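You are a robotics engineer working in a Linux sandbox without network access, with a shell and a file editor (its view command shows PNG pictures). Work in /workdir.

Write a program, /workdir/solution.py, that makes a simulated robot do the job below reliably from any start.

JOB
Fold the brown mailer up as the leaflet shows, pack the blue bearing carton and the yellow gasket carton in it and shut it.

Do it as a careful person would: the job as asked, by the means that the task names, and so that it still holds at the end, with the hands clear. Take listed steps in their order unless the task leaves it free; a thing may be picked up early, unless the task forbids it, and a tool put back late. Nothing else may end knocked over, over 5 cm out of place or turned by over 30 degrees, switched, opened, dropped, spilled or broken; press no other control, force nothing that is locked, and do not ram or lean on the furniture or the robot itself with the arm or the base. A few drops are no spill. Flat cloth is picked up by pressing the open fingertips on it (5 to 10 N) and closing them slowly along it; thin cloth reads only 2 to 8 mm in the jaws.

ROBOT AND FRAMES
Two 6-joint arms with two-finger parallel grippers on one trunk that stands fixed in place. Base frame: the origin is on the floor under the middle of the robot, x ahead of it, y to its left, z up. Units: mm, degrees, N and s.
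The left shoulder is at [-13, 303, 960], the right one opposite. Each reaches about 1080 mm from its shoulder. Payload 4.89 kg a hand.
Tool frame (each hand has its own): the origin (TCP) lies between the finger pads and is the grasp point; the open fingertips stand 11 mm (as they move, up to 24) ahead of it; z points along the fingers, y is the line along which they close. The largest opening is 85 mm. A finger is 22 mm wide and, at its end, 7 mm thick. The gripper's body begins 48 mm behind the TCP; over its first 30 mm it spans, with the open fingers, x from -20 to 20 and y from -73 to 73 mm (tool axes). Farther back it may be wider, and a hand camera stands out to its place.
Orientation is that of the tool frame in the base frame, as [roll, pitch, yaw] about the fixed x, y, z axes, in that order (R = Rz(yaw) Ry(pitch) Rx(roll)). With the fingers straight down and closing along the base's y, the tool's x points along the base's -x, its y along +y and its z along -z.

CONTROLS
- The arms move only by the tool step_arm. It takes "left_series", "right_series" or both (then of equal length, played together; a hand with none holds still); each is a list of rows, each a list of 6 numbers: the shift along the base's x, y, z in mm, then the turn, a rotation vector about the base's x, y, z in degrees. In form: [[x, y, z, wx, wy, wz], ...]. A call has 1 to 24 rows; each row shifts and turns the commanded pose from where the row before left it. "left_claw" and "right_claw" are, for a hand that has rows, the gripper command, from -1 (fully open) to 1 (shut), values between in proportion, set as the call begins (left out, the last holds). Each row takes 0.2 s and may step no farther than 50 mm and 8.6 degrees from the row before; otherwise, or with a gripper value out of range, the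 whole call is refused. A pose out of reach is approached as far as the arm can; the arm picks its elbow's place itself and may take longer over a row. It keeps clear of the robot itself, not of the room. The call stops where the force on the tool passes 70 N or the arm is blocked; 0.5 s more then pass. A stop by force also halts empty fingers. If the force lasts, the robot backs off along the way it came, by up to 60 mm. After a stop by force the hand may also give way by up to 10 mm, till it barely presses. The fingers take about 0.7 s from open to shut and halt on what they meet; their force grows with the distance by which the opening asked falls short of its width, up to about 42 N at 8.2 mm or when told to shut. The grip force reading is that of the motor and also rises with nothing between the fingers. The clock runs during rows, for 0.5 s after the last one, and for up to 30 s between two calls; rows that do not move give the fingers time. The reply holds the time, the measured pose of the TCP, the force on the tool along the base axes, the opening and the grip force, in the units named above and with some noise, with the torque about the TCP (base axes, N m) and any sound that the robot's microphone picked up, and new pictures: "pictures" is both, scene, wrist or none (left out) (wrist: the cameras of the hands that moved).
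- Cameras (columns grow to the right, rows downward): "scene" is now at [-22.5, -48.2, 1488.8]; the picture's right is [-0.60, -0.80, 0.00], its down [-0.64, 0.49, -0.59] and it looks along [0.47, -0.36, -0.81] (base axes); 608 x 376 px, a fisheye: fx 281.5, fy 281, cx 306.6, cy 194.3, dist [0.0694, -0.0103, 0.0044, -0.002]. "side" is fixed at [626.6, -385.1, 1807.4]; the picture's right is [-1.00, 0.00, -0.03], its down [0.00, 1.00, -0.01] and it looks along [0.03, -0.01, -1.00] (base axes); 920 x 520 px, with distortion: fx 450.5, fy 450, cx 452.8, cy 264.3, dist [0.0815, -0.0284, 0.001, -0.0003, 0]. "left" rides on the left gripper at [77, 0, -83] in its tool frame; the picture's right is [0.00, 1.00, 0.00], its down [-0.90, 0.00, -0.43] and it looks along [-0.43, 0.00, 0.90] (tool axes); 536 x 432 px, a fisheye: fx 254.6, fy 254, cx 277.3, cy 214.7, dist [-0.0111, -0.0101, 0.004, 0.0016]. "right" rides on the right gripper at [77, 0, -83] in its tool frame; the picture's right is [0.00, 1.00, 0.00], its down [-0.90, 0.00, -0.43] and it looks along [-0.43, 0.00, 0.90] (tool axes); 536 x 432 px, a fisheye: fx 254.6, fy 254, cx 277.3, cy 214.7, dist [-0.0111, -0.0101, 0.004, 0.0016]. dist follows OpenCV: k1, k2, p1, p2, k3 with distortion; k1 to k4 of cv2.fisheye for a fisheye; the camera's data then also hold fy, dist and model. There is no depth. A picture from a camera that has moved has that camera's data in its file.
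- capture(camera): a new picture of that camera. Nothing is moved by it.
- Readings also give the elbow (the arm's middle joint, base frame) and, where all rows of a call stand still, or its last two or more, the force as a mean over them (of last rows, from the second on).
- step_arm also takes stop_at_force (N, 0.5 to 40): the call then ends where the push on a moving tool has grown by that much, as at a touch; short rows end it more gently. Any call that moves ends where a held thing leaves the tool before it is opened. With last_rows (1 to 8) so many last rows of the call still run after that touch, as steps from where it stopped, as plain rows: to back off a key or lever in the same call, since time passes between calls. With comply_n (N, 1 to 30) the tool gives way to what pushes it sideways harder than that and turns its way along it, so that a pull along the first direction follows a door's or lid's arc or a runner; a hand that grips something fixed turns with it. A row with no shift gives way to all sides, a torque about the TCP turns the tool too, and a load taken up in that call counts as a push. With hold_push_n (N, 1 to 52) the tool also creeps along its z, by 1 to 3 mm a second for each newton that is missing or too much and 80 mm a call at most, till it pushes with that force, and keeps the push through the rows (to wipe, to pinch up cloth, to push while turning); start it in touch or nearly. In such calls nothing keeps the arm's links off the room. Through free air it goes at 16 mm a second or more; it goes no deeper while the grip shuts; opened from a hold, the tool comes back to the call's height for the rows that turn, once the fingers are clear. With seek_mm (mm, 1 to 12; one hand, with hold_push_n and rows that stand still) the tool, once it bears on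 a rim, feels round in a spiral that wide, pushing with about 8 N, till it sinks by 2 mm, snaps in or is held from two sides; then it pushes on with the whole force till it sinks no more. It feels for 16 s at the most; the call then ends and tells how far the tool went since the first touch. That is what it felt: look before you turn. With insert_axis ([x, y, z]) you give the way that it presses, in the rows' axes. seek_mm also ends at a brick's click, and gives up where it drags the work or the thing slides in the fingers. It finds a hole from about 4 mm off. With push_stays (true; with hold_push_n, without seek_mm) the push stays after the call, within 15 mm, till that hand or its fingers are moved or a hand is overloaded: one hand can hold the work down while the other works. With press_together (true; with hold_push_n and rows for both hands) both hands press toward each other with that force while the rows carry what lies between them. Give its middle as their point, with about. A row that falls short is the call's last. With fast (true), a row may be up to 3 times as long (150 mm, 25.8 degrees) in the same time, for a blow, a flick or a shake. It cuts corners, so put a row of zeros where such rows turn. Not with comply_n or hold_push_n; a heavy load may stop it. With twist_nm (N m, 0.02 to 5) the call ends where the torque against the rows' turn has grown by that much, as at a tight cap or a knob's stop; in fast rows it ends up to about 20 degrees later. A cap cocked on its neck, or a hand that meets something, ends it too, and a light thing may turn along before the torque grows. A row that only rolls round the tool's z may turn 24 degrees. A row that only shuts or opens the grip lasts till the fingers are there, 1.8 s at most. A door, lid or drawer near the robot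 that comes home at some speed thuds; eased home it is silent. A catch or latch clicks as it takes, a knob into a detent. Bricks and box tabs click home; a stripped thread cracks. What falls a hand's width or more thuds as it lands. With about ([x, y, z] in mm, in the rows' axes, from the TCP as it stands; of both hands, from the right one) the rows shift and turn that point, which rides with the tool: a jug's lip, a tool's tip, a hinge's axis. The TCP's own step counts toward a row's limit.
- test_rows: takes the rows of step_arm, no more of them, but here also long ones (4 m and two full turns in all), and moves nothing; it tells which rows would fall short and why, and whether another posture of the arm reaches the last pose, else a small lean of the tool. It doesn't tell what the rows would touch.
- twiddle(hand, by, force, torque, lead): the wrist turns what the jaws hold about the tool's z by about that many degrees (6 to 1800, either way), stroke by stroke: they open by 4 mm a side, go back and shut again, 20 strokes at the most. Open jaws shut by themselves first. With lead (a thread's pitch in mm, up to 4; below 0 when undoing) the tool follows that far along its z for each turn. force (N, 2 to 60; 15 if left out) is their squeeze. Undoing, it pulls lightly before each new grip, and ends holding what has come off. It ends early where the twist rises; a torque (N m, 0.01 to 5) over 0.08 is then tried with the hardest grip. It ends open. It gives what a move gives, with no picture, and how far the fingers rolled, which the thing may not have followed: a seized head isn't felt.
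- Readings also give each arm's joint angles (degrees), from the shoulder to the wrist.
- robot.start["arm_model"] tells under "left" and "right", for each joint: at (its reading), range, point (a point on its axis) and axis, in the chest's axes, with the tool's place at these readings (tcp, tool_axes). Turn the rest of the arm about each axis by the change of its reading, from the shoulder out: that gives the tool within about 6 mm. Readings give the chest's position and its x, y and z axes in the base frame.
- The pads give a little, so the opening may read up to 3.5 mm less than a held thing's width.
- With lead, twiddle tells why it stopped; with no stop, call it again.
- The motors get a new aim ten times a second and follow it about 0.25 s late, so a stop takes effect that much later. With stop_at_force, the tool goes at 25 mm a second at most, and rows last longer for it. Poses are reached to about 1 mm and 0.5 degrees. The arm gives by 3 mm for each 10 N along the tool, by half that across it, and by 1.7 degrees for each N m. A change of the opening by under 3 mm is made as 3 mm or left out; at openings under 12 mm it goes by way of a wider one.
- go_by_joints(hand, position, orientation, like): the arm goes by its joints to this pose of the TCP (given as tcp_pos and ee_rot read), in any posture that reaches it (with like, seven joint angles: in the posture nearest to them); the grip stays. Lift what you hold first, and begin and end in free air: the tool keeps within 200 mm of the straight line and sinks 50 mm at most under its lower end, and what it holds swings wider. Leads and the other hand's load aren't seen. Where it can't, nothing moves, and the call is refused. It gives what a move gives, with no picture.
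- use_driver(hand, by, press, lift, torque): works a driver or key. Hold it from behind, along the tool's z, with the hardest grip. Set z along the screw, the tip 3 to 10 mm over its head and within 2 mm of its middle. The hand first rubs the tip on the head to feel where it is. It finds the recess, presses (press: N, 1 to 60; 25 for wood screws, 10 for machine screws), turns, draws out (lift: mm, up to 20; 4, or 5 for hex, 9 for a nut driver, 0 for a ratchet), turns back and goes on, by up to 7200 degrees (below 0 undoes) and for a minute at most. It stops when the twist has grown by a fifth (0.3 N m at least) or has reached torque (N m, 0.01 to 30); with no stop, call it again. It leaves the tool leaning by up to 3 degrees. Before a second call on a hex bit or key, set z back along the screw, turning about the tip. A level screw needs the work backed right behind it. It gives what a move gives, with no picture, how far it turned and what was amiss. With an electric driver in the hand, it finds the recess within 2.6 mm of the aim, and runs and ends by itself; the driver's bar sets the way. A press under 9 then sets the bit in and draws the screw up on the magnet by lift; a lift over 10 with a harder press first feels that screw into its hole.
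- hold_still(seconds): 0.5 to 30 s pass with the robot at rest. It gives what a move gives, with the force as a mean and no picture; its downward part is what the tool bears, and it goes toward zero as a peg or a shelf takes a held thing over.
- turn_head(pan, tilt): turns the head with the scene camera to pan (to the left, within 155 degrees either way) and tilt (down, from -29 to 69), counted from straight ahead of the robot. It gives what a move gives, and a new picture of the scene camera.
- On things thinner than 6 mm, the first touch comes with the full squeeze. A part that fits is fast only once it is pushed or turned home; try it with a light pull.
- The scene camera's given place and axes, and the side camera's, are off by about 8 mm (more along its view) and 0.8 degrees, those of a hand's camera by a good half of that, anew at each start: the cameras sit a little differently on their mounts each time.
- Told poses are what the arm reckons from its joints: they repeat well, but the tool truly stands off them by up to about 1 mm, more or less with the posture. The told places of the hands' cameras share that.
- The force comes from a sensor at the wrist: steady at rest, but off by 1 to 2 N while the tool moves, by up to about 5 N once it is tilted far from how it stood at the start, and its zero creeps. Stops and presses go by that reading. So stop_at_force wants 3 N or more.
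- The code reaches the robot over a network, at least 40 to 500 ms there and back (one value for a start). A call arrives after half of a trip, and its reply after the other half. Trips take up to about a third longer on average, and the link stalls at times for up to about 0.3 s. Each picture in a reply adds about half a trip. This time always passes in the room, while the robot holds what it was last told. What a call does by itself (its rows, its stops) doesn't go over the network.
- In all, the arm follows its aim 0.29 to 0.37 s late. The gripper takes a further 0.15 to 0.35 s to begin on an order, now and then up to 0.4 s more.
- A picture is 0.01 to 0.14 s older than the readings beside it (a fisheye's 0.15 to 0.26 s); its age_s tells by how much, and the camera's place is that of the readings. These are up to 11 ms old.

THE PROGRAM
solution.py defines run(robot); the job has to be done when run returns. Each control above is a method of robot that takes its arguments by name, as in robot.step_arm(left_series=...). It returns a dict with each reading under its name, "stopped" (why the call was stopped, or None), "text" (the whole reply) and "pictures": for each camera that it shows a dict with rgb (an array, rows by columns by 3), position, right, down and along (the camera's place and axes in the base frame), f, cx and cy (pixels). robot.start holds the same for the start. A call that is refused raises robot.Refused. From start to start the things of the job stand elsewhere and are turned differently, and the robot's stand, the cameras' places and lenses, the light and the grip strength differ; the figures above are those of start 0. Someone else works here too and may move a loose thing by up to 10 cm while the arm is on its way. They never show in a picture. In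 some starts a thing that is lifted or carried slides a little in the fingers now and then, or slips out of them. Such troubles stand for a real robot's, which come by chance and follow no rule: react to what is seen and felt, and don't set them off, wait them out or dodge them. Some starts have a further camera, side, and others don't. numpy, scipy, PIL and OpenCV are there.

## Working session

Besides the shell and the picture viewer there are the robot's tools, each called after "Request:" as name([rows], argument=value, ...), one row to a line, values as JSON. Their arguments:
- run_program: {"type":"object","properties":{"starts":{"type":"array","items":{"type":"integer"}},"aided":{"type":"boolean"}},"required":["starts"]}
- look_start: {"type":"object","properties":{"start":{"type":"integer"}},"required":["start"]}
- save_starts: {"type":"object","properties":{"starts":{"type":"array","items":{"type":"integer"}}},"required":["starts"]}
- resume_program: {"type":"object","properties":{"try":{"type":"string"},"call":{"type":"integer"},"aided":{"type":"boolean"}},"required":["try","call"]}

Start 0 reads:
clock: 0.0
left_tcp_pos: [558.7, -46.4, 1060.3]
left_ee_rot: [180.0, 0.0, 180.0]
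left_force: [0.0, 0.0, 0.0]
left_wrist_torque: [0.0, 0.0, 0.0]
left_opening: 85.2
left_gripper_force: 0.1
left_joint angles: [31.8, 25.0, 0.0, 71.2, 96.3, 90.0, 31.8]
left_elbow: [209.1, 318.9, 1345.0]
right_tcp_pos: [440.5, -540.8, 1056.6]
right_ee_rot: [-180.0, 0.0, -180.0]
right_force: [0.0, 0.0, 0.0]
right_wrist_torque: [0.0, 0.0, 0.0]
right_opening: 85.2
right_gripper_force: 0.1
right_joint angles: [-37.2, -14.9, 0.0, 115.5, 100.6, 90.0, -37.2]
right_elbow: [-23.1, -348.0, 1371.1]
chest position: [0.0, 0.1, 960.1]
chest axes: [[1.0, 0.0, 0.0], [0.0, 1.0, 0.0], [0.0, 0.0, 1.0]]
head pan, tilt: [-37.2, 53.7]
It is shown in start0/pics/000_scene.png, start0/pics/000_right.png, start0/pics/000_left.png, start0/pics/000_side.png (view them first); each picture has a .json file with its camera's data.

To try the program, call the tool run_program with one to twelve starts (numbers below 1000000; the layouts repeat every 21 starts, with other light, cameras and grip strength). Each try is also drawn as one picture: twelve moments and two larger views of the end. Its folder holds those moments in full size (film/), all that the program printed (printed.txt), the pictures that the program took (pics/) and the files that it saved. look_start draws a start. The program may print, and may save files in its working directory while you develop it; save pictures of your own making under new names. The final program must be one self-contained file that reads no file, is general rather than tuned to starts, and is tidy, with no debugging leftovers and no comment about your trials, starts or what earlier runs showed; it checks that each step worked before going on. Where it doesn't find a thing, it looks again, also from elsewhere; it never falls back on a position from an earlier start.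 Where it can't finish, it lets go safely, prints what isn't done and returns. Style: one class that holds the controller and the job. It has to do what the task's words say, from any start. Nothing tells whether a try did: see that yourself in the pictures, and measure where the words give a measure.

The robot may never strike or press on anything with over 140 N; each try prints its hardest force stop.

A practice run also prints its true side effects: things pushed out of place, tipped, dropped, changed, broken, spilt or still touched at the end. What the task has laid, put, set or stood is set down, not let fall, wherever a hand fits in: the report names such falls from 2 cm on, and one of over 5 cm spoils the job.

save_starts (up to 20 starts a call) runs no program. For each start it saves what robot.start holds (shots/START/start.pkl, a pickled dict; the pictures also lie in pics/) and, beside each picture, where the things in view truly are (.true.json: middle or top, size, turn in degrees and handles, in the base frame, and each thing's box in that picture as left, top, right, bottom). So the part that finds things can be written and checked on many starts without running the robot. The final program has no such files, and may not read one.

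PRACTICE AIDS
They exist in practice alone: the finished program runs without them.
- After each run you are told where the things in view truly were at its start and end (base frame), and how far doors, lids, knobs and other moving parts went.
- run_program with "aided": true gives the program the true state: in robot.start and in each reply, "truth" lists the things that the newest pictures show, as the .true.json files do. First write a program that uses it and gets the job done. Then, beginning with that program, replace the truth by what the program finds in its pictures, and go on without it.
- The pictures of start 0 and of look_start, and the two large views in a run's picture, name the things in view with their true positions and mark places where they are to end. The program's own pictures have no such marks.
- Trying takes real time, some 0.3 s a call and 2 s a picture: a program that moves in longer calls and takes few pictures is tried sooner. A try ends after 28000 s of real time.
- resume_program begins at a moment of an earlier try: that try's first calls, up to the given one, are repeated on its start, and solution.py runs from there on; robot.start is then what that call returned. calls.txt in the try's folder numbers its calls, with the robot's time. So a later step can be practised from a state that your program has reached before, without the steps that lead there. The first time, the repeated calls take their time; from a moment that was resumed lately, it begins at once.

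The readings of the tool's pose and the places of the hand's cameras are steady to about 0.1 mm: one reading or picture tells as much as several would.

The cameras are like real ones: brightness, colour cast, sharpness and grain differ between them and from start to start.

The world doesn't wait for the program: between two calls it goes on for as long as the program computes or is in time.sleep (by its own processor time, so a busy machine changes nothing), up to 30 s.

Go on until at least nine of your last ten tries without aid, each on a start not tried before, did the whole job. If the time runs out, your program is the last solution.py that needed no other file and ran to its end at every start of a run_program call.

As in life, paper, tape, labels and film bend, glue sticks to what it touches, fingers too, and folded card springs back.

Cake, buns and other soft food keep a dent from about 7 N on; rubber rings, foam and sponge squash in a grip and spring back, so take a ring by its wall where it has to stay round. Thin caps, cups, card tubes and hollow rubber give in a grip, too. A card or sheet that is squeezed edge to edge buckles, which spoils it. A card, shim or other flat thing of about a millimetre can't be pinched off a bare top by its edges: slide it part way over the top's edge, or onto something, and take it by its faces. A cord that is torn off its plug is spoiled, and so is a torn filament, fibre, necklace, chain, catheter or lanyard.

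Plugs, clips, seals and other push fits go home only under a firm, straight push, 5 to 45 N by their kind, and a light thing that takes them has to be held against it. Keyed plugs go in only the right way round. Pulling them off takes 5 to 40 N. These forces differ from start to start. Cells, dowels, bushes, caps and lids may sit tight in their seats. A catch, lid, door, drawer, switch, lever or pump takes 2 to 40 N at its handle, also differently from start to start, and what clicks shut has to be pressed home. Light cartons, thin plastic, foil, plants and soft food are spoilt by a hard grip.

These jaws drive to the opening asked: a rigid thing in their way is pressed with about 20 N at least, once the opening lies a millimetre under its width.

```bash
cd /workdir; ls -laR . | head -50; cat start0/pics/*.json; nproc; free -g; python3 -c "import cv2, scipy, numpy; print(cv2.__version__, scipy.__version__, numpy.__version__)"; pip list 2>/dev/null
```

```text
.:
total 16
drwxr-xr-x  4 agent agent 4096 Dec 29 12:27 .
drwxr-xr-x 22 root  root  4096 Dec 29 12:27 ..
drwxr-xr-x  2 agent agent 4096 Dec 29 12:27 pics
drwxr-xr-x  3 agent agent 4096 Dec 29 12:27 start0

./pics:
total 8
drwxr-xr-x 2 agent agent 4096 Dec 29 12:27 .
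drwxr-xr-x 4 agent agent 4096 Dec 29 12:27 ..

./start0:
total 12
drwxr-xr-x 3 agent agent 4096 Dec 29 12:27 .
drwxr-xr-x 4 agent agent 4096 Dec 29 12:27 ..
drwxr-xr-x 2 agent agent 4096 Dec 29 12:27 pics

./start0/pics:
total 1628
drwxr-xr-x 2 agent agent   4096 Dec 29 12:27 .
drwxr-xr-x 3 agent agent   4096 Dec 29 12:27 ..
-rw-r--r-- 1 agent agent    271 Jan  1  1970 000_left.json
-rw-r--r-- 1 agent agent 347232 Jan  1  1970 000_left.png
-rw-r--r-- 1 agent agent    270 Jan  1  1970 000_right.json
-rw-r--r-- 1 agent agent 307902 Jan  1  1970 000_right.png
-rw-r--r-- 1 agent agent    272 Jan  1  1970 000_scene.json
-rw-r--r-- 1 agent agent 378971 Jan  1  1970 000_scene.png
-rw-r--r-- 1 agent agent    275 Jan  1  1970 000_side.json
-rw-r--r-- 1 agent agent 599943 Jan  1  1970 000_side.png
{"position": [481.8, -46.8, 1144.4], "right": [0.0016, 1.0, -0.0001], "down": [0.9027, -0.0013, 0.4302], "along": [0.4302, -0.0007, -0.9027], "f": 254.6, "cx": 277.3, "cy": 214.7, "fy": 254.0, "dist": [-0.0111, -0.0101, 0.004, 0.0016], "model": "fisheye", "age_s": 0.156}{"position": [363.7, -541.3, 1139.8], "right": [0.0015, 1.0, 0.0002], "down": [0.9026, -0.0015, 0.4306], "along": [0.4306, -0.0005, -0.9026], "f": 254.6, "cx": 277.3, "cy": 214.7, "fy": 254.0, "dist": [-0.0111, -0.0101, 0.004, 0.0016], "model": "fisheye", "age_s": 0.19}{"position": [-22.5, -48.2, 1488.8], "right": [-0.6043, -0.7968, 0.0], "down": [-0.642, 0.4869, -0.5922], "along": [0.4718, -0.3579, -0.8058], "f": 281.5, "cx": 306.6, "cy": 194.3, "fy": 281.0, "dist": [0.0694, -0.0103, 0.0044, -0.002], "model": "fisheye", "age_s": 0.184}{"position": [626.6, -385.1, 1807.4], "right": [-0.9994, 0.0, -0.0347], "down": [0.0004, 0.9999, -0.0123], "along": [0.0347, -0.0123, -0.9993], "f": 450.5, "cx": 452.8, "cy": 264.3, "fy": 450.0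, "dist": [0.0815, -0.0284, 0.001, -0.0003, 0], "model": "radial", "age_s": 0.114}2
               total        used        free      shared  buff/cache   available
Mem:               3           0           3           0           0           3
Swap:              0           0           0
4.12.0 1.16.1 2.3.5
```

View /workdir/start0/pics/000_scene.png

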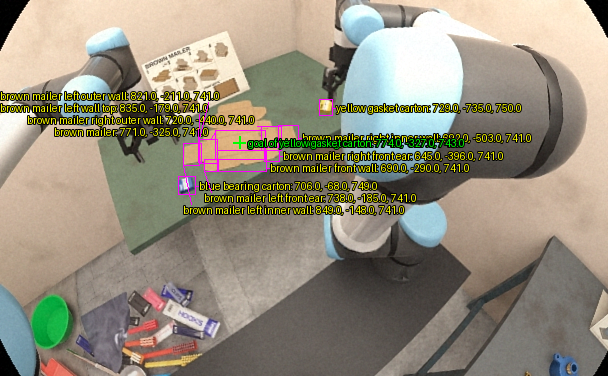

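View /workdir/start0/pics/000_side.png

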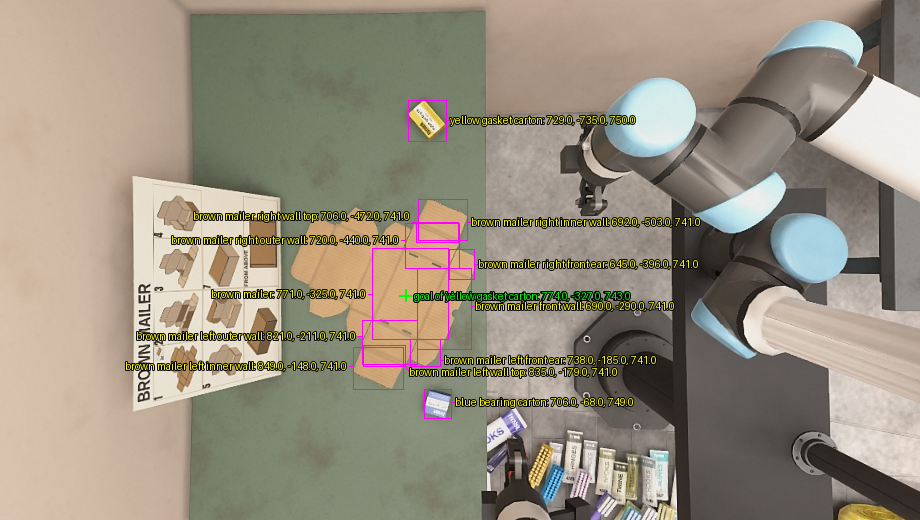

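View /workdir/start0/pics/000_left.png

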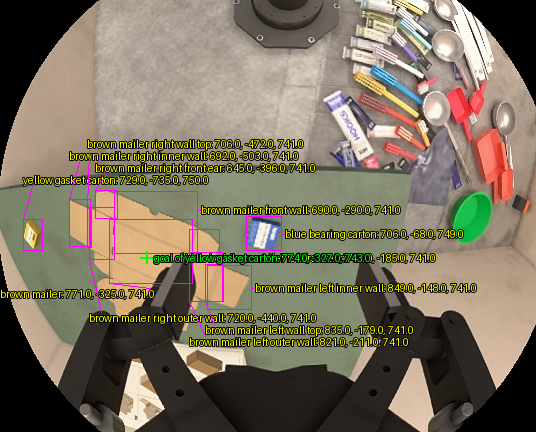

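View /workdir/start0/pics/000_right.png

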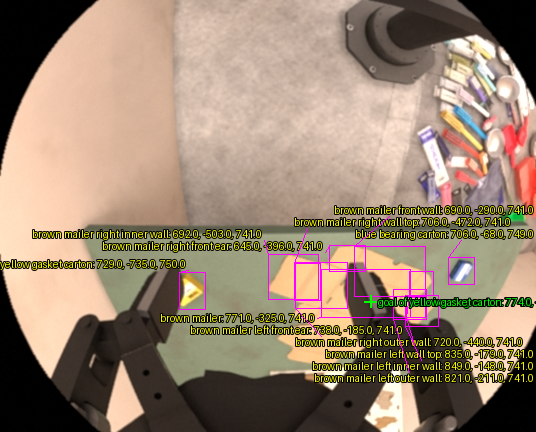

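Request:
save_starts(starts=[0,1,2,3,4,5,6,7,8,9,10,11,12,13,14,15,16,17,18,19])

```text
shots/0: start.pkl, pics/000_scene.true.json, pics/000_right.true.json, pics/000_left.true.json, pics/000_side.true.json
shots/1: start.pkl, pics/000_scene.true.json, pics/000_right.true.json, pics/000_left.true.json, pics/000_side.true.json
shots/2: start.pkl, pics/000_scene.true.json, pics/000_right.true.json, pics/000_left.true.json, pics/000_side.true.json
shots/3: start.pkl, pics/000_scene.true.json, pics/000_right.true.json, pics/000_left.true.json, pics/000_side.true.json
shots/4: start.pkl, pics/000_scene.true.json, pics/000_right.true.json, pics/000_left.true.json, pics/000_side.true.json
shots/5: start.pkl, pics/000_scene.true.json, pics/000_right.true.json, pics/000_left.true.json, pics/000_side.true.json
shots/6: start.pkl, pics/000_scene.true.json, pics/000_right.true.json, pics/000_left.true.json, pics/000_side.true.json
shots/7: start.pkl, pics/000_scene.true.json, pics/000_right.true.json, pics/000_left.true.json, pics/000_side.true.json
shots/8: start.pkl, pics/000_scene.true.json, pics/000_right.true.json, pics/000_left.true.json, pics/000_side.true.json
shots/9: start.pkl, pics/000_scene.true.json, pics/000_right.true.json, pics/000_left.true.json, pics/000_side.true.json
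shots/10: start.pkl, pics/000_scene.true.json, pics/000_right.true.json, pics/000_left.true.json, pics/000_side.true.json
shots/11: start.pkl, pics/000_scene.true.json, pics/000_right.true.json, pics/000_left.true.json, pics/000_side.true.json
shots/12: start.pkl, pics/000_scene.true.json, pics/000_right.true.json, pics/000_left.true.json, pics/000_side.true.json
shots/13: start.pkl, pics/000_scene.true.json, pics/000_right.true.json, pics/000_left.true.json, pics/000_side.true.json
shots/14: start.pkl, pics/000_scene.true.json, pics/000_right.true.json, pics/000_left.true.json, pics/000_side.true.json
shots/15: start.pkl, pics/000_scene.true.json, pics/000_right.true.json, pics/000_left.true.json, pics/000_side.true.json
shots/16: start.pkl, pics/000_scene.true.json, pics/000_right.true.json, pics/000_left.true.json, pics/000_side.true.json
shots/17: start.pkl, pics/000_scene.true.json, pics/000_right.true.json, pics/000_left.true.json, pics/000_side.true.json
shots/18: start.pkl, pics/000_scene.true.json, pics/000_right.true.json, pics/000_left.true.json, pics/000_side.true.json
shots/19: start.pkl, pics/000_scene.true.json, pics/000_right.true.json, pics/000_left.true.json, pics/000_side.true.json
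```

```bash
cd /workdir; ls -R shots/0 shots/1; cat shots/0/pics/000_side.true.json; echo; cat shots/0/pics/000_scene.true.json; python3 -c "
import pickle
d=pickle.load(open('shots/0/start.pkl','rb'))
for k,v in d.items():
    if k=='pictures':
        for c,p in v.items(): print(c,{a:(b if a!='rgb' else b.shape) for a,b in p.items()})
    else: print(k,':',v)
"
```

```text
shots/0:
pics
start.pkl

shots/0/pics:
000_left.json
000_left.png
000_left.true.json
000_right.json
000_right.png
000_right.true.json
000_scene.json
000_scene.png
000_scene.true.json
000_side.json
000_side.png
000_side.true.json

shots/1:
pics
start.pkl

shots/1/pics:
000_left.json
000_left.png
000_left.true.json
000_right.json
000_right.png
000_right.true.json
000_scene.json
000_scene.png
000_scene.true.json
000_side.json
000_side.png
000_side.true.json
{"time_s": 0.0, "things": [{"name": "brown mailer", "centre": [771.0, -325.0, 741.0], "size": [186.0, 113.0, 3.0], "yaw": -114.0, "tilt": 0, "foot_top_z": [740.0, 743.0], "box": [372, 248, 448, 339]}, {"name": "blue bearing carton", "centre": [706.0, -68.0, 749.0], "size": [52.0, 52.0, 18.0], "yaw": -15.0, "tilt": 0, "foot_top_z": [740.0, 758.0], "box": [424, 389, 451, 418]}, {"name": "brown mailer inside", "top": [774.0, -327.0, 743.0], "size": [142.0, 86.0], "yaw": -114.0}, {"name": "yellow gasket carton", "centre": [729.0, -735.0, 750.0], "size": [75.0, 50.0, 20.0], "yaw": -49.0, "tilt": 0, "foot_top_z": [740.0, 760.0], "box": [408, 100, 446, 141]}, {"name": "brown mailer left front ear", "centre": [738.0, -185.0, 741.0], "handles": [[749.0, -169.0, 741.0]], "moves": "turns", "axis": [0.92, -0.4, 0.0], "pivot": [726.0, -207.0, 741.0], "now": -0.0, "shut_open": [90.0, 0.0], "box": [410, 339, 440, 366]}, {"name": "brown mailer right front ear", "centre":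 [645.0, -396.0, 741.0], "handles": [[641.0, -415.0, 741.0]], "moves": "turns", "axis": [-0.92, 0.4, 0.0], "pivot": [653.0, -372.0, 741.0], "now": -0.0, "shut_open": [90.0, 0.0], "box": [449, 249, 474, 279]}, {"name": "brown mailer right inner wall", "centre": [692.0, -503.0, 741.0], "handles": [[683.0, -524.0, 741.0]], "moves": "turns", "axis": [-0.92, 0.4, 0.0], "pivot": [705.0, -475.0, 741.0], "now": 0.0, "shut_open": [90.0, 0.0], "box": [418, 199, 467, 240]}, {"name": "brown mailer right wall top", "centre": [706.0, -472.0, 741.0], "moves": "turns", "axis": [-0.92, 0.4, 0.0], "pivot": [708.0, -468.0, 741.0], "now": 0.0, "shut_open": [90.0, 0.0], "box": [416, 222, 458, 242]}, {"name": "brown mailer front wall", "centre": [690.0, -290.0, 741.0], "moves": "turns", "axis": [0.4, 0.92, 0.0], "pivot": [719.0, -303.0, 741.0], "now": 0.0, "shut_open": [90.0, 0.0], "box": [417, 268, 471, 349]}, {"name": "brown mailer right outer wall", "centre": [720.0, -440.0, 741.0], "moves": "turns", "axis": [-0.92, 0.4, 0.0], "pivot": [733.0, -411.0, 741.0], "now": -0.0, "shut_open": [90.0, 0.0], "box": [405, 223, 459, 268]}, {"name": "brown mailer left wall top", "centre": [835.0, -179.0, 741.0], "moves": "turns", "axis": [0.92, -0.4, 0.0], "pivot": [834.0, -182.0, 741.0], "now": 0.0, "shut_open": [90.0, 0.0], "box": [363, 345, 405, 366]}, {"name": "brown mailer left inner wall", "centre": [849.0, -148.0, 741.0], "handles": [[858.0, -126.0, 741.0]], "moves": "turns", "axis": [0.92, -0.4, 0.0], "pivot": [836.0, -176.0, 741.0], "now": 0.0, "shut_open": [90.0, 0.0], "box": [353, 347, 403, 389]}, {"name": "brown mailer left outer wall", "centre": [821.0, -211.0, 741.0], "moves": "turns", "axis": [0.92, -0.4, 0.0], "pivot": [808.0, -240.0, 741.0], "now": -0.0, "shut_open": [90.0, 0.0], "box":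 [362, 320, 417, 364]}]}
{"time_s": 0.0, "things": [{"name": "brown mailer", "centre": [771.0, -325.0, 741.0], "size": [186.0, 113.0, 3.0], "yaw": -114.0, "tilt": 0, "foot_top_z": [740.0, 743.0], "box": [215, 130, 265, 159]}, {"name": "blue bearing carton", "centre": [706.0, -68.0, 749.0], "size": [52.0, 52.0, 18.0], "yaw": -15.0, "tilt": 0, "foot_top_z": [740.0, 758.0], "box": [178, 176, 195, 194]}, {"name": "brown mailer inside", "top": [774.0, -327.0, 743.0], "size": [142.0, 86.0], "yaw": -114.0}, {"name": "yellow gasket carton", "centre": [729.0, -735.0, 750.0], "size": [75.0, 50.0, 20.0], "yaw": -49.0, "tilt": 0, "foot_top_z": [740.0, 760.0], "box": [319, 99, 332, 115]}, {"name": "brown mailer left front ear", "centre": [738.0, -185.0, 741.0], "handles": [[749.0, -169.0, 741.0]], "moves": "turns", "axis": [0.92, -0.4, 0.0], "pivot": [726.0, -207.0, 741.0], "now": -0.0, "shut_open": [90.0, 0.0], "box": [204, 159, 218, 171]}, {"name": "brown mailer right front ear", "centre": [645.0, -396.0, 741.0], "handles": [[641.0, -415.0, 741.0]], "moves": "turns", "axis": [-0.92, 0.4, 0.0], "pivot": [653.0, -372.0, 741.0], "now": -0.0, "shut_open": [90.0, 0.0], "box": [264, 147, 279, 161]}, {"name": "brown mailer right inner wall", "centre": [692.0, -503.0, 741.0], "handles": [[683.0, -524.0, 741.0]], "moves": "turns", "axis": [-0.92, 0.4, 0.0], "pivot": [705.0, -475.0, 741.0], "now": 0.0, "shut_open": [90.0, 0.0], "box": [278, 125, 298, 146]}, {"name": "brown mailer right wall top", "centre": [706.0, -472.0, 741.0], "moves": "turns", "axis": [-0.92, 0.4, 0.0], "pivot": [708.0, -468.0, 741.0], "now": 0.0, "shut_open": [90.0, 0.0]}, {"name": "brown mailer front wall", "centre": [690.0, -290.0, 741.0], "moves": "turns", "axis": [0.4, 0.92, 0.0], "pivot": [719.0, -303.0, 741.0], "now":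 0.0, "shut_open": [90.0, 0.0], "box": [217, 150, 266, 171]}, {"name": "brown mailer right outer wall", "centre": [720.0, -440.0, 741.0], "moves": "turns", "axis": [-0.92, 0.4, 0.0], "pivot": [733.0, -411.0, 741.0], "now": -0.0, "shut_open": [90.0, 0.0], "box": [261, 126, 281, 150]}, {"name": "brown mailer left wall top", "centre": [835.0, -179.0, 741.0], "moves": "turns", "axis": [0.92, -0.4, 0.0], "pivot": [834.0, -182.0, 741.0], "now": 0.0, "shut_open": [90.0, 0.0], "box": [198, 143, 201, 162]}, {"name": "brown mailer left inner wall", "centre": [849.0, -148.0, 741.0], "handles": [[858.0, -126.0, 741.0]], "moves": "turns", "axis": [0.92, -0.4, 0.0], "pivot": [836.0, -176.0, 741.0], "now": 0.0, "shut_open": [90.0, 0.0], "box": [183, 143, 199, 165]}, {"name": "brown mailer left outer wall", "centre": [821.0, -211.0, 741.0], "moves": "turns", "axis": [0.92, -0.4, 0.0], "pivot": [808.0, -240.0, 741.0], "now": -0.0, "shut_open": [90.0, 0.0], "box": [199, 139, 217, 163]}]}stopped : None
text : clock: 0.0
left_tcp_pos: [558.7, -46.4, 1060.3]
left_ee_rot: [180.0, 0.0, 180.0]
left_force: [0.0, 0.0, 0.0]
left_wrist_torque: [0.0, 0.0, 0.0]
left_opening: 85.2
left_gripper_force: 0.1
left_joint angles: [31.8, 25.0, 0.0, 71.2, 96.3, 90.0, 31.8]
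left_elbow: [209.1, 318.9, 1345.0]
right_tcp_pos: [440.5, -540.8, 1056.6]
right_ee_rot: [-180.0, 0.0, -180.0]
right_force: [0.0, 0.0, 0.0]
right_wrist_torque: [0.0, 0.0, 0.0]
right_opening: 85.2
right_gripper_force: 0.1
right_joint angles: [-37.2, -14.9, 0.0, 115.5, 100.6, 90.0, -37.2]
right_elbow: [-23.1, -348.0, 1371.1]
chest position: [0.0, 0.1, 960.1]
chest axes: [[1.0, 0.0, 0.0], [0.0, 1.0, 0.0], [0.0, 0.0, 1.0]]
head pan, tilt: [-37.2, 53.7]
clock : 0.0
left_tcp_pos : [558.7, -46.4, 1060.3]
left_ee_rot : [180.0, 0.0, 180.0]
left_force : [0.0, 0.0, 0.0]
left_wrist_torque : [0.0, 0.0, 0.0]
left_opening : 85.2
left_gripper_force : 0.1
left_joint angles : [31.8, 25.0, 0.0, 71.2, 96.3, 90.0, 31.8]
left_elbow : [209.1, 318.9, 1345.0]
right_tcp_pos : [440.5, -540.8, 1056.6]
right_ee_rot : [-180.0, 0.0, -180.0]
right_force : [0.0, 0.0, 0.0]
right_wrist_torque : [0.0, 0.0, 0.0]
right_opening : 85.2
right_gripper_force : 0.1
right_joint angles : [-37.2, -14.9, 0.0, 115.5, 100.6, 90.0, -37.2]
right_elbow : [-23.1, -348.0, 1371.1]
chest position : [0.0, 0.1, 960.1]
chest axes : [[1.0, 0.0, 0.0], [0.0, 1.0, 0.0], [0.0, 0.0, 1.0]]
head pan, tilt : [-37.2, 53.7]
scene {'position': array([ -22.5,  -48.2, 1488.8]), 'right': array([-0.6043, -0.7968,  0.    ]), 'down': array([-0.642 ,  0.4869, -0.5922]), 'along': array([ 0.4718, -0.3579, -0.8058]), 'f': 281.5, 'cx': 306.6, 'cy': 194.3, 'fy': 281.0, 'dist': array([ 0.0694, -0.0103,  0.0044, -0.002 ]), 'model': 'fisheye', 'age_s': 0.184, 'rgb': (376, 608, 3)}
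right {'position': array([ 363.7, -541.3, 1139.8]), 'right': array([1.5e-03, 1.0e+00, 2.0e-04]), 'down': array([ 0.9026, -0.0015,  0.4306]), 'along': array([ 4.306e-01, -5.000e-04, -9.026e-01]), 'f': 254.6, 'cx': 277.3, 'cy': 214.7, 'fy': 254.0, 'dist': array([-0.0111, -0.0101,  0.004 ,  0.0016]), 'model': 'fisheye', 'age_s': 0.19, 'rgb': (432, 536, 3)}
left {'position': array([ 481.8,  -46.8, 1144.4]), 'right': array([ 1.6e-03,  1.0e+00, -1.0e-04]), 'down': array([ 0.9027, -0.0013,  0.4302]), 'along': array([ 4.302e-01, -7.000e-04, -9.027e-01]), 'f': 254.6, 'cx': 277.3, 'cy': 214.7, 'fy': 254.0, 'dist': array([-0.0111, -0.0101,  0.004 ,  0.0016]), 'model': 'fisheye', 'age_s': 0.156, 'rgb': (432, 536, 3)}
side {'position': array([ 626.6, -385.1, 1807.4]), 'right': array([-0.9994,  0.    , -0.0347]), 'down': array([ 4.000e-04,  9.999e-01, -1.230e-02]), 'along': array([ 0.0347, -0.0123, -0.9993]), 'f': 450.5, 'cx': 452.8, 'cy': 264.3, 'fy': 450.0, 'dist': array([ 0.0815, -0.0284,  0.001 , -0.0003,  0.    ]), 'model': 'radial', 'age_s': 0.114, 'rgb': (520, 920, 3)}
arm_model : {'left': {'at': [31.77, 25.04, 0.0, 71.22, 96.28, 90.01, 31.77], 'range': [[-170.0, 170.0], [-95.0, 112.0], [0.0, 0.0], [2.0, 164.0], [-66.0, 273.0], [-170.0, 170.0], [-175.0, 175.0]], 'point': [[60.0, 420.0, 0.0], [-12.7, 302.7, 0.0], [-12.7, 302.7, 0.0], [209.2, 319.3, 385.1], [540.5, 114.2, 342.3], [473.6, 6.2, 342.3], [558.7, -46.5, 242.4]], 'axis': [[0.0, 0.0, -1.0], [0.5265, 0.8501, 0.0], [0.0, 0.0, 0.0], [0.5265, 0.8501, 0.0], [-0.5265, -0.8501, 0.0], [0.8501, -0.5265, 0.0004], [-0.0004, 0.0001, 1.0]], 'slides': [False, False, False, False, False, False, False], 'tcp': [558.7, -46.5, 100.3], 'tool_axes': [[-1.0, 0.0, -0.0004], [0.0, 1.0, -0.0001], [0.0004, -0.0001, -1.0]]}, 'right': {'at': [-37.24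, -14.92, 0.0, 115.51, 100.61, 89.96, -37.23], 'range': [[-170.0, 170.0], [-95.0, 112.0], [0.0, 0.0], [2.0, 164.0], [-66.0, 273.0], [-170.0, 170.0], [-175.0, 175.0]], 'point': [[60.0, -420.0, 0.0], [143.5, -310.1, 0.0], [143.5, -310.1, 0.0], [-22.9, -348.2, 410.7], [283.9, -581.4, 338.7], [360.7, -480.3, 338.7], [440.4, -540.8, 238.7]], 'axis': [[0.0, 0.0, 1.0], [0.6052, 0.7961, 0.0], [0.0, 0.0, 0.0], [0.6052, 0.7961, 0.0], [-0.6052, -0.7961, 0.0], [-0.7961, 0.6052, -0.0004], [0.0007, 0.0002, -1.0]], 'slides': [False, False, False, False, False, False, False], 'tcp': [440.5, -540.8, 96.7], 'tool_axes': [[-1.0, 0.0002, -0.0007], [0.0002, 1.0, 0.0002], [0.0007, 0.0002, -1.0]]}}
```

Request:
save_starts(starts=[20,21,22,23,24,25,26,27,28,29,30,31,32,33,34,35,36,37,38,39])

```text
shots/20: start.pkl, pics/000_scene.true.json, pics/000_right.true.json, pics/000_left.true.json, pics/000_side.true.json
shots/21: start.pkl, pics/000_scene.true.json, pics/000_right.true.json, pics/000_left.true.json, pics/000_side.true.json
shots/22: start.pkl, pics/000_scene.true.json, pics/000_right.true.json, pics/000_left.true.json, pics/000_side.true.json
shots/23: start.pkl, pics/000_scene.true.json, pics/000_right.true.json, pics/000_left.true.json, pics/000_side.true.json
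shots/24: start.pkl, pics/000_scene.true.json, pics/000_right.true.json, pics/000_left.true.json, pics/000_side.true.json
shots/25: start.pkl, pics/000_scene.true.json, pics/000_right.true.json, pics/000_left.true.json, pics/000_side.true.json
shots/26: start.pkl, pics/000_scene.true.json, pics/000_right.true.json, pics/000_left.true.json, pics/000_side.true.json
shots/27: start.pkl, pics/000_scene.true.json, pics/000_right.true.json, pics/000_left.true.json, pics/000_side.true.json
shots/28: start.pkl, pics/000_scene.true.json, pics/000_right.true.json, pics/000_left.true.json, pics/000_side.true.json
shots/29: start.pkl, pics/000_scene.true.json, pics/000_right.true.json, pics/000_left.true.json, pics/000_side.true.json
shots/30: start.pkl, pics/000_scene.true.json, pics/000_right.true.json, pics/000_left.true.json, pics/000_side.true.json
shots/31: start.pkl, pics/000_scene.true.json, pics/000_right.true.json, pics/000_left.true.json, pics/000_side.true.json
shots/32: start.pkl, pics/000_scene.true.json, pics/000_right.true.json, pics/000_left.true.json, pics/000_side.true.json
shots/33: start.pkl, pics/000_scene.true.json, pics/000_right.true.json, pics/000_left.true.json, pics/000_side.true.json
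shots/34: start.pkl, pics/000_scene.true.json, pics/000_right.true.json, pics/000_left.true.json, pics/000_side.true.json
shots/35: start.pkl, pics/000_scene.true.json, pics/000_right.true.json, pics/000_left.true.json, pics/000_side.true.json
shots/36: start.pkl, pics/000_scene.true.json, pics/000_right.true.json, pics/000_left.true.json, pics/000_side.true.json
shots/37: start.pkl, pics/000_scene.true.json, pics/000_right.true.json, pics/000_left.true.json, pics/000_side.true.json
shots/38: start.pkl, pics/000_scene.true.json, pics/000_right.true.json, pics/000_left.true.json, pics/000_side.true.json
shots/39: start.pkl, pics/000_scene.true.json, pics/000_right.true.json, pics/000_left.true.json, pics/000_side.true.json
```

```bash
cd /workdir; mkdir -p tools tmp; cat > tools/summ.py <<'E'
import pickle,json,glob,numpy as np
for s in range(40):
    d=pickle.load(open(f'shots/{s}/start.pkl','rb'))
    T={}
    for f in glob.glob(f'shots/{s}/pics/*.true.json'):
        for t in json.load(open(f))['things']: T[t['name']]=t
    m=T.get('brown mailer');b=T.get('blue bearing carton');y=T.get('yellow gasket carton')
    f=lambda t:(t['centre'],t['size'],t['yaw']) if t else None
    print(s,list(d['pictures'])[3:],f(m),f(b),f(y),d['left_tcp_pos'],d['right_tcp_pos'],d['head pan, tilt'],d['chest position'],[k for k in T if 'mailer' not in k and 'carton' not in k])
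E
python3 tools/summ.py
python3 -c "
import cv2
im=cv2.imread('shots/0/pics/000_side.png')
cv2.imwrite('tmp/a.png',cv2.resize(im[160:430,120:500],None,fx=4,fy=4,interpolation=cv2.INTER_CUBIC))"
```

```text
0 ['side'] ([771.0, -325.0, 741.0], [186.0, 113.0, 3.0], -114.0) ([706.0, -68.0, 749.0], [52.0, 52.0, 18.0], -15.0) ([729.0, -735.0, 750.0], [75.0, 50.0, 20.0], -49.0) [558.7, -46.4, 1060.3] [440.5, -540.8, 1056.6] [-37.2, 53.7] [0.0, 0.1, 960.1] []
1 ['side'] ([882.0, -307.0, 741.0], [186.0, 113.0, 3.0], 58.0) ([838.0, 38.0, 749.0], [52.0, 52.0, 18.0], 49.0) ([952.0, -576.0, 750.0], [75.0, 50.0, 20.0], 9.0) [646.5, 19.8, 1006.6] [472.4, -360.1, 993.5] [-15.8, 42.7] [0.0, -0.1, 960.0] []
2 ['side'] ([855.0, -349.0, 741.0], [186.0, 113.0, 3.0], 137.0) ([907.0, 42.0, 749.0], [52.0, 52.0, 18.0], -173.0) ([774.0, -665.0, 750.0], [75.0, 50.0, 20.0], -36.0) [441.6, 478.0, 1058.0] [450.7, -392.0, 1073.1] [-19.3, 32.9] [-0.1, -0.0, 960.1] []
3 ['side'] ([843.0, -370.0, 741.0], [186.0, 113.0, 3.0], 37.0) ([688.0, -74.0, 749.0], [52.0, 52.0, 18.0], -94.0) ([966.0, -582.0, 750.0], [75.0, 50.0, 20.0], -20.0) [559.6, 36.1, 1059.2] [469.3, -583.1, 1078.4] [-18.1, 42.5] [0.1, 0.1, 960.1] []
4 ['side'] ([789.0, -264.0, 741.0], [186.0, 113.0, 3.0], -86.0) ([809.0, 65.0, 749.0], [52.0, 52.0, 18.0], 123.0) ([760.0, -614.0, 750.0], [75.0, 50.0, 20.0], 70.0) [596.6, 49.2, 986.2] [482.3, -475.8, 1006.5] [-15.2, 42.6] [0.2, 0.1, 960.0] []
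5 ['side'] ([816.0, -298.0, 741.0], [186.0, 113.0, 3.0], 32.0) ([686.0, 21.0, 749.0], [52.0, 52.0, 18.0], -173.0) ([863.0, -637.0, 750.0], [75.0, 50.0, 20.0], 169.0) [560.2, 1.8, 991.1] [531.2, -478.6, 1051.4] [2.1, 26.7] [-0.1, 0.0, 960.2] []
6 ['side'] ([832.0, -298.0, 741.0], [186.0, 113.0, 3.0], -165.0) ([830.0, 0.0, 749.0], [52.0, 52.0, 18.0], -102.0) ([682.0, -467.0, 750.0], [75.0, 50.0, 20.0], 108.0) [565.0, 554.8, 976.4] [498.4, -444.8, 1066.6] [9.3, 54.2] [-0.1, -0.1, 960.0] []
7 ['side'] ([762.0, -360.0, 741.0], [186.0, 113.0, 3.0], -48.0) ([753.0, -29.0, 749.0], [52.0, 52.0, 18.0], -46.0) ([775.0, -723.0, 750.0], [75.0, 50.0, 20.0], -64.0) [444.6, 451.5, 1003.0] [449.5, -500.8, 1049.6] [-16.2, 43.1] [0.2, 0.0, 960.0] []
8 ['side'] ([751.0, -303.0, 741.0], [186.0, 113.0, 3.0], -106.0) ([672.0, 2.0, 749.0], [52.0, 52.0, 18.0], 16.0) ([783.0, -611.0, 750.0], [75.0, 50.0, 20.0], 66.0) [560.4, -19.0, 1021.2] [525.9, -608.5, 1068.6] [-32.3, 23.6] [-0.1, 0.0, 959.8] []
9 ['side'] ([716.0, -250.0, 741.0], [186.0, 113.0, 3.0], -119.0) ([879.0, 42.0, 749.0], [52.0, 52.0, 18.0], -95.0) ([730.0, -572.0, 750.0], [75.0, 50.0, 20.0], -115.0) [553.4, 87.6, 1035.7] [330.8, -715.6, 1004.6] [-30.7, 25.9] [0.2, 0.0, 960.1] []
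10 ['side'] ([819.0, -237.0, 741.0], [186.0, 113.0, 3.0], 103.0) ([683.0, -85.0, 749.0], [52.0, 52.0, 18.0], -41.0) ([807.0, -676.0, 750.0], [75.0, 50.0, 20.0], 127.0) [560.2, -10.4, 1049.5] [538.5, -565.8, 1002.3] [-33.1, 53.9] [-0.0, -0.2, 959.8] []
11 ['side'] ([706.0, -251.0, 741.0], [186.0, 113.0, 3.0], -102.0) ([880.0, 47.0, 749.0], [52.0, 52.0, 18.0], 112.0) ([812.0, -524.0, 750.0], [75.0, 50.0, 20.0], 160.0) [583.0, 554.0, 980.7] [589.7, -477.5, 1080.5] [-18.6, 23.0] [0.2, 0.1, 960.1] []
12 ['side'] ([810.0, -276.0, 741.0], [186.0, 113.0, 3.0], -106.0) ([739.0, 45.0, 749.0], [52.0, 52.0, 18.0], -114.0) ([867.0, -584.0, 750.0], [75.0, 50.0, 20.0], -5.0) [557.3, 53.6, 1020.6] [319.0, -712.3, 1076.8] [7.0, 25.0] [-0.2, 0.0, 960.1] []
13 ['side'] ([813.0, -320.0, 741.0], [186.0, 113.0, 3.0], -3.0) ([961.0, 36.0, 749.0], [52.0, 52.0, 18.0], 179.0) ([698.0, -520.0, 750.0], [75.0, 50.0, 20.0], -169.0) [656.3, 30.8, 1010.0] [497.4, -442.9, 975.3] [-29.8, 20.1] [-0.1, -0.2, 960.1] []
14 ['side'] ([850.0, -243.0, 741.0], [186.0, 113.0, 3.0], 47.0) ([813.0, 21.0, 749.0], [52.0, 52.0, 18.0], -4.0) ([999.0, -427.0, 750.0], [75.0, 50.0, 20.0], 124.0) [554.5, 83.5, 1064.4] [554.0, -489.4, 1001.2] [-10.5, 41.4] [-0.0, 0.0, 960.0] []
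15 ['side'] ([830.0, -303.0, 741.0], [186.0, 113.0, 3.0], -20.0) ([796.0, 122.0, 749.0], [52.0, 52.0, 18.0], -136.0) ([770.0, -663.0, 750.0], [75.0, 50.0, 20.0], -112.0) [560.4, -17.7, 1060.5] [528.9, -592.6, 1012.8] [-14.4, 42.7] [-0.1, 0.1, 960.1] []
16 ['side'] ([807.0, -353.0, 741.0], [186.0, 113.0, 3.0], -107.0) ([777.0, 7.0, 749.0], [52.0, 52.0, 18.0], 70.0) ([915.0, -623.0, 750.0], [75.0, 50.0, 20.0], 18.0) [645.9, 27.7, 991.7] [506.9, -595.0, 1059.0] [-34.3, 28.8] [0.2, 0.1, 959.9] []
17 ['side'] ([734.0, -297.0, 741.0], [186.0, 113.0, 3.0], -107.0) ([872.0, 94.0, 749.0], [52.0, 52.0, 18.0], -140.0) ([705.0, -637.0, 750.0], [75.0, 50.0, 20.0], -29.0) [559.5, -30.1, 1081.0] [549.5, -458.5, 999.8] [-5.6, 38.0] [-0.0, -0.2, 959.9] []
18 ['side'] ([867.0, -258.0, 741.0], [186.0, 113.0, 3.0], 52.0) ([736.0, 40.0, 749.0], [52.0, 52.0, 18.0], 32.0) ([696.0, -512.0, 750.0], [75.0, 50.0, 20.0], -150.0) [619.9, 95.9, 1028.9] [542.4, -517.8, 1055.3] [-23.0, 55.4] [0.0, 0.0, 960.0] []
19 ['side'] ([776.0, -352.0, 741.0], [186.0, 113.0, 3.0], -19.0) ([912.0, 99.0, 749.0], [52.0, 52.0, 18.0], -10.0) ([877.0, -638.0, 750.0], [75.0, 50.0, 20.0], 176.0) [455.0, 474.2, 1024.1] [321.9, -727.6, 997.2] [-17.9, 28.9] [0.0, -0.0, 959.9] []
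20 ['side'] ([808.0, -339.0, 741.0], [186.0, 113.0, 3.0], 115.0) ([800.0, 3.0, 749.0], [52.0, 52.0, 18.0], -152.0) ([797.0, -605.0, 750.0], [75.0, 50.0, 20.0], -40.0) [556.8, 64.1, 1052.2] [399.9, -441.6, 1030.7] [-30.6, 21.2] [0.1, 0.1, 960.1] []
21 ['side'] ([771.0, -325.0, 741.0], [186.0, 113.0, 3.0], -114.0) ([706.0, -68.0, 749.0], [52.0, 52.0, 18.0], -15.0) ([729.0, -735.0, 750.0], [75.0, 50.0, 20.0], -49.0) [654.8, 2.3, 986.6] [446.6, -426.5, 1055.7] [-39.3, 47.7] [0.0, 0.2, 960.1] []
22 ['side'] ([882.0, -307.0, 741.0], [186.0, 113.0, 3.0], 58.0) ([838.0, 38.0, 749.0], [52.0, 52.0, 18.0], 49.0) ([952.0, -576.0, 750.0], [75.0, 50.0, 20.0], 9.0) [551.7, 99.6, 1065.2] [459.8, -423.1, 990.9] [-12.2, 41.6] [-0.0, 0.2, 960.0] []
23 ['side'] ([855.0, -348.0, 741.0], [186.0, 113.0, 3.0], 137.0) ([907.0, 42.0, 749.0], [52.0, 52.0, 18.0], -173.0) ([775.0, -664.0, 750.0], [75.0, 50.0, 20.0], -36.0) [559.3, 33.1, 1060.1] [333.3, -735.6, 974.9] [-5.9, 56.8] [-0.2, 0.0, 959.9] []
24 ['side'] ([843.0, -370.0, 741.0], [186.0, 113.0, 3.0], 37.0) ([688.0, -74.0, 749.0], [52.0, 52.0, 18.0], -94.0) ([966.0, -582.0, 750.0], [75.0, 50.0, 20.0], -20.0) [560.4, 0.9, 1035.1] [420.3, -483.2, 1003.8] [-22.2, 42.0] [-0.2, -0.2, 959.9] []
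25 ['side'] ([789.0, -264.0, 741.0], [186.0, 113.0, 3.0], -86.0) ([809.0, 65.0, 749.0], [52.0, 52.0, 18.0], 123.0) ([760.0, -614.0, 750.0], [75.0, 50.0, 20.0], 70.0) [558.7, 41.2, 1049.8] [557.6, -538.5, 996.8] [-37.2, 54.5] [-0.0, -0.1, 960.0] []
26 ['side'] ([816.0, -298.0, 741.0], [186.0, 113.0, 3.0], 32.0) ([686.0, 21.0, 749.0], [52.0, 52.0, 18.0], -173.0) ([863.0, -637.0, 750.0], [75.0, 50.0, 20.0], 169.0) [560.7, 4.9, 1059.6] [499.7, -505.0, 987.7] [-31.7, 53.5] [0.2, 0.1, 960.1] []
27 ['side'] ([832.0, -298.0, 741.0], [186.0, 113.0, 3.0], -165.0) ([830.0, 0.0, 749.0], [52.0, 52.0, 18.0], -102.0) ([682.0, -467.0, 750.0], [75.0, 50.0, 20.0], 108.0) [600.0, 97.5, 1051.9] [454.4, -408.9, 1000.5] [-13.7, 41.7] [0.0, 0.1, 960.0] []
28 ['side'] ([762.0, -360.0, 741.0], [186.0, 113.0, 3.0], -48.0) ([753.0, -29.0, 749.0], [52.0, 52.0, 18.0], -46.0) ([775.0, -723.0, 750.0], [75.0, 50.0, 20.0], -64.0) [556.2, -69.6, 1021.7] [511.9, -623.8, 1049.4] [-22.8, 53.3] [-0.1, -0.0, 959.9] []
29 ['side'] ([751.0, -303.0, 741.0], [186.0, 113.0, 3.0], -106.0) ([672.0, 2.0, 749.0], [52.0, 52.0, 18.0], 16.0) ([783.0, -611.0, 750.0], [75.0, 50.0, 20.0], 66.0) [558.9, 41.5, 1030.9] [421.3, -504.3, 1024.2] [-17.6, 45.1] [-0.1, 0.0, 960.0] []
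30 ['side'] ([716.0, -250.0, 741.0], [186.0, 113.0, 3.0], -119.0) ([879.0, 42.0, 749.0], [52.0, 52.0, 18.0], -95.0) ([730.0, -572.0, 750.0], [75.0, 50.0, 20.0], -115.0) [458.0, 487.7, 982.4] [530.4, -477.8, 1011.7] [-21.5, 59.5] [0.1, 0.0, 960.0] []
31 ['side'] ([819.0, -237.0, 741.0], [186.0, 113.0, 3.0], 103.0) ([683.0, -85.0, 749.0], [52.0, 52.0, 18.0], -41.0) ([807.0, -676.0, 750.0], [75.0, 50.0, 20.0], 127.0) [558.7, 47.4, 1073.0] [500.3, -506.3, 1082.1] [-43.6, 29.5] [-0.1, 0.1, 960.0] []
32 ['side'] ([706.0, -251.0, 741.0], [186.0, 113.0, 3.0], -102.0) ([880.0, 47.0, 749.0], [52.0, 52.0, 18.0], 112.0) ([812.0, -524.0, 750.0], [75.0, 50.0, 20.0], 160.0) [560.3, 22.7, 1069.5] [539.6, -504.1, 1051.1] [-1.9, 20.4] [0.1, 0.2, 959.9] []
33 ['side'] ([810.0, -276.0, 741.0], [186.0, 113.0, 3.0], -106.0) ([739.0, 46.0, 749.0], [52.0, 52.0, 18.0], -114.0) ([867.0, -583.0, 750.0], [75.0, 50.0, 20.0], -5.0) [644.6, 57.1, 985.2] [456.7, -451.9, 1002.4] [-1.6, 53.5] [0.0, 0.0, 959.9] []
34 ['side'] ([813.0, -320.0, 741.0], [186.0, 113.0, 3.0], -3.0) ([961.0, 36.0, 749.0], [52.0, 52.0, 18.0], 179.0) ([698.0, -520.0, 750.0], [75.0, 50.0, 20.0], -169.0) [438.7, 493.1, 1045.9] [323.5, -716.9, 1017.6] [-16.5, 24.1] [-0.1, 0.2, 960.0] []
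35 ['side'] ([850.0, -243.0, 741.0], [186.0, 113.0, 3.0], 47.0) ([813.0, 21.0, 749.0], [52.0, 52.0, 18.0], -4.0) ([999.0, -427.0, 750.0], [75.0, 50.0, 20.0], 124.0) [551.2, 101.3, 1022.5] [637.1, -474.9, 1037.3] [-28.1, 64.4] [0.1, 0.1, 960.1] []
36 ['side'] ([830.0, -303.0, 741.0], [186.0, 113.0, 3.0], -20.0) ([796.0, 122.0, 749.0], [52.0, 52.0, 18.0], -136.0) ([770.0, -663.0, 750.0], [75.0, 50.0, 20.0], -112.0) [560.4, -22.0, 1015.3] [344.2, -727.0, 974.1] [-3.8, 44.7] [0.1, 0.0, 960.0] []
37 ['side'] ([807.0, -353.0, 741.0], [186.0, 113.0, 3.0], -107.0) ([777.0, 7.0, 749.0], [52.0, 52.0, 18.0], 70.0) ([915.0, -623.0, 750.0], [75.0, 50.0, 20.0], 18.0) [559.7, -25.1, 1031.2] [435.1, -461.8, 1015.4] [-11.1, 42.0] [-0.2, 0.2, 960.0] []
38 ['side'] ([734.0, -297.0, 741.0], [186.0, 113.0, 3.0], -107.0) ([871.0, 95.0, 749.0], [52.0, 52.0, 18.0], -140.0) ([705.0, -637.0, 750.0], [75.0, 50.0, 20.0], -29.0) [558.2, 49.8, 1049.4] [534.9, -460.0, 1044.3] [-15.5, 42.9] [-0.0, -0.0, 959.9] []
39 ['side'] ([867.0, -259.0, 741.0], [186.0, 113.0, 3.0], 52.0) ([736.0, 40.0, 749.0], [52.0, 52.0, 18.0], 32.0) ([696.0, -512.0, 750.0], [75.0, 50.0, 20.0], -150.0) [560.1, 16.9, 1036.3] [449.8, -396.4, 1076.7] [-9.5, 47.9] [0.1, 0.2, 960.1] []
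```

View /workdir/tmp/a.png

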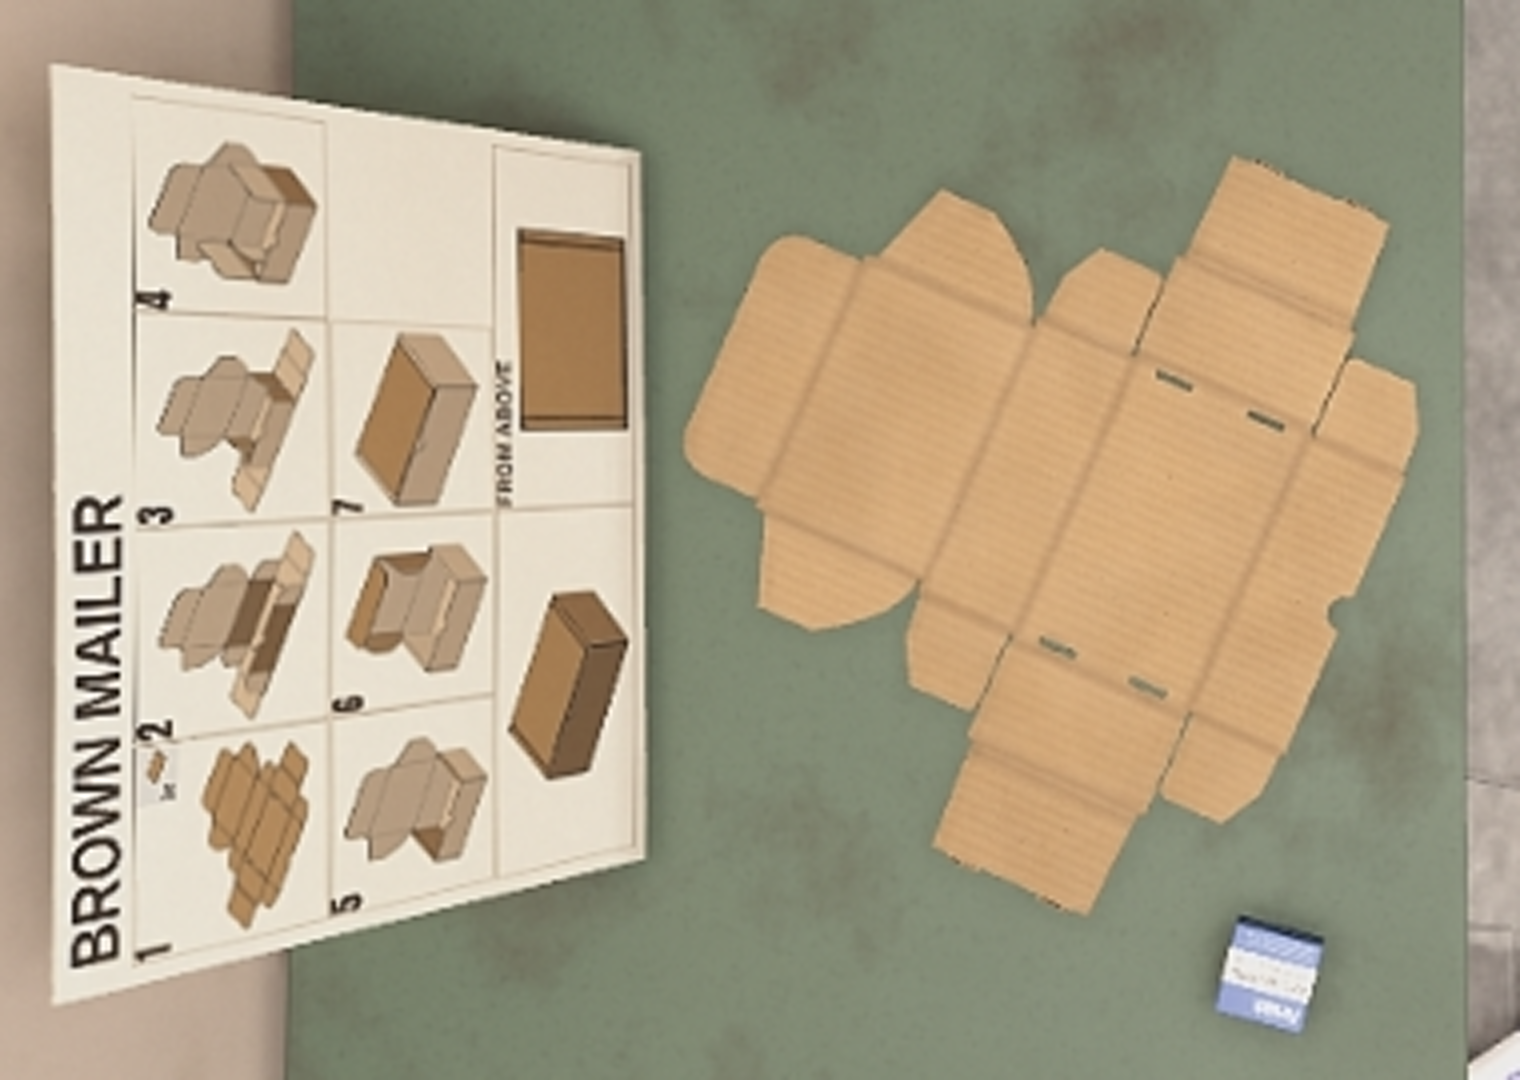

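```bash
cd /workdir; python3 -c "
import cv2,numpy as np
ims=[]
for s in range(21):
    im=cv2.imread(f'shots/{s}/pics/000_side.png')
    im=cv2.resize(im,(613,346),interpolation=cv2.INTER_AREA)
    cv2.putText(im,str(s),(5,25),0,0.9,(0,0,255),2)
    ims.append(im)
cv2.imwrite('tmp/a.png',np.vstack([np.hstack(ims[i:i+3]) for i in range(0,12,3)]))
cv2.imwrite('tmp/b.png',np.vstack([np.hstack(ims[i:i+3]) for i in range(12,21,3)]))
"
```

```text
(no output)
```

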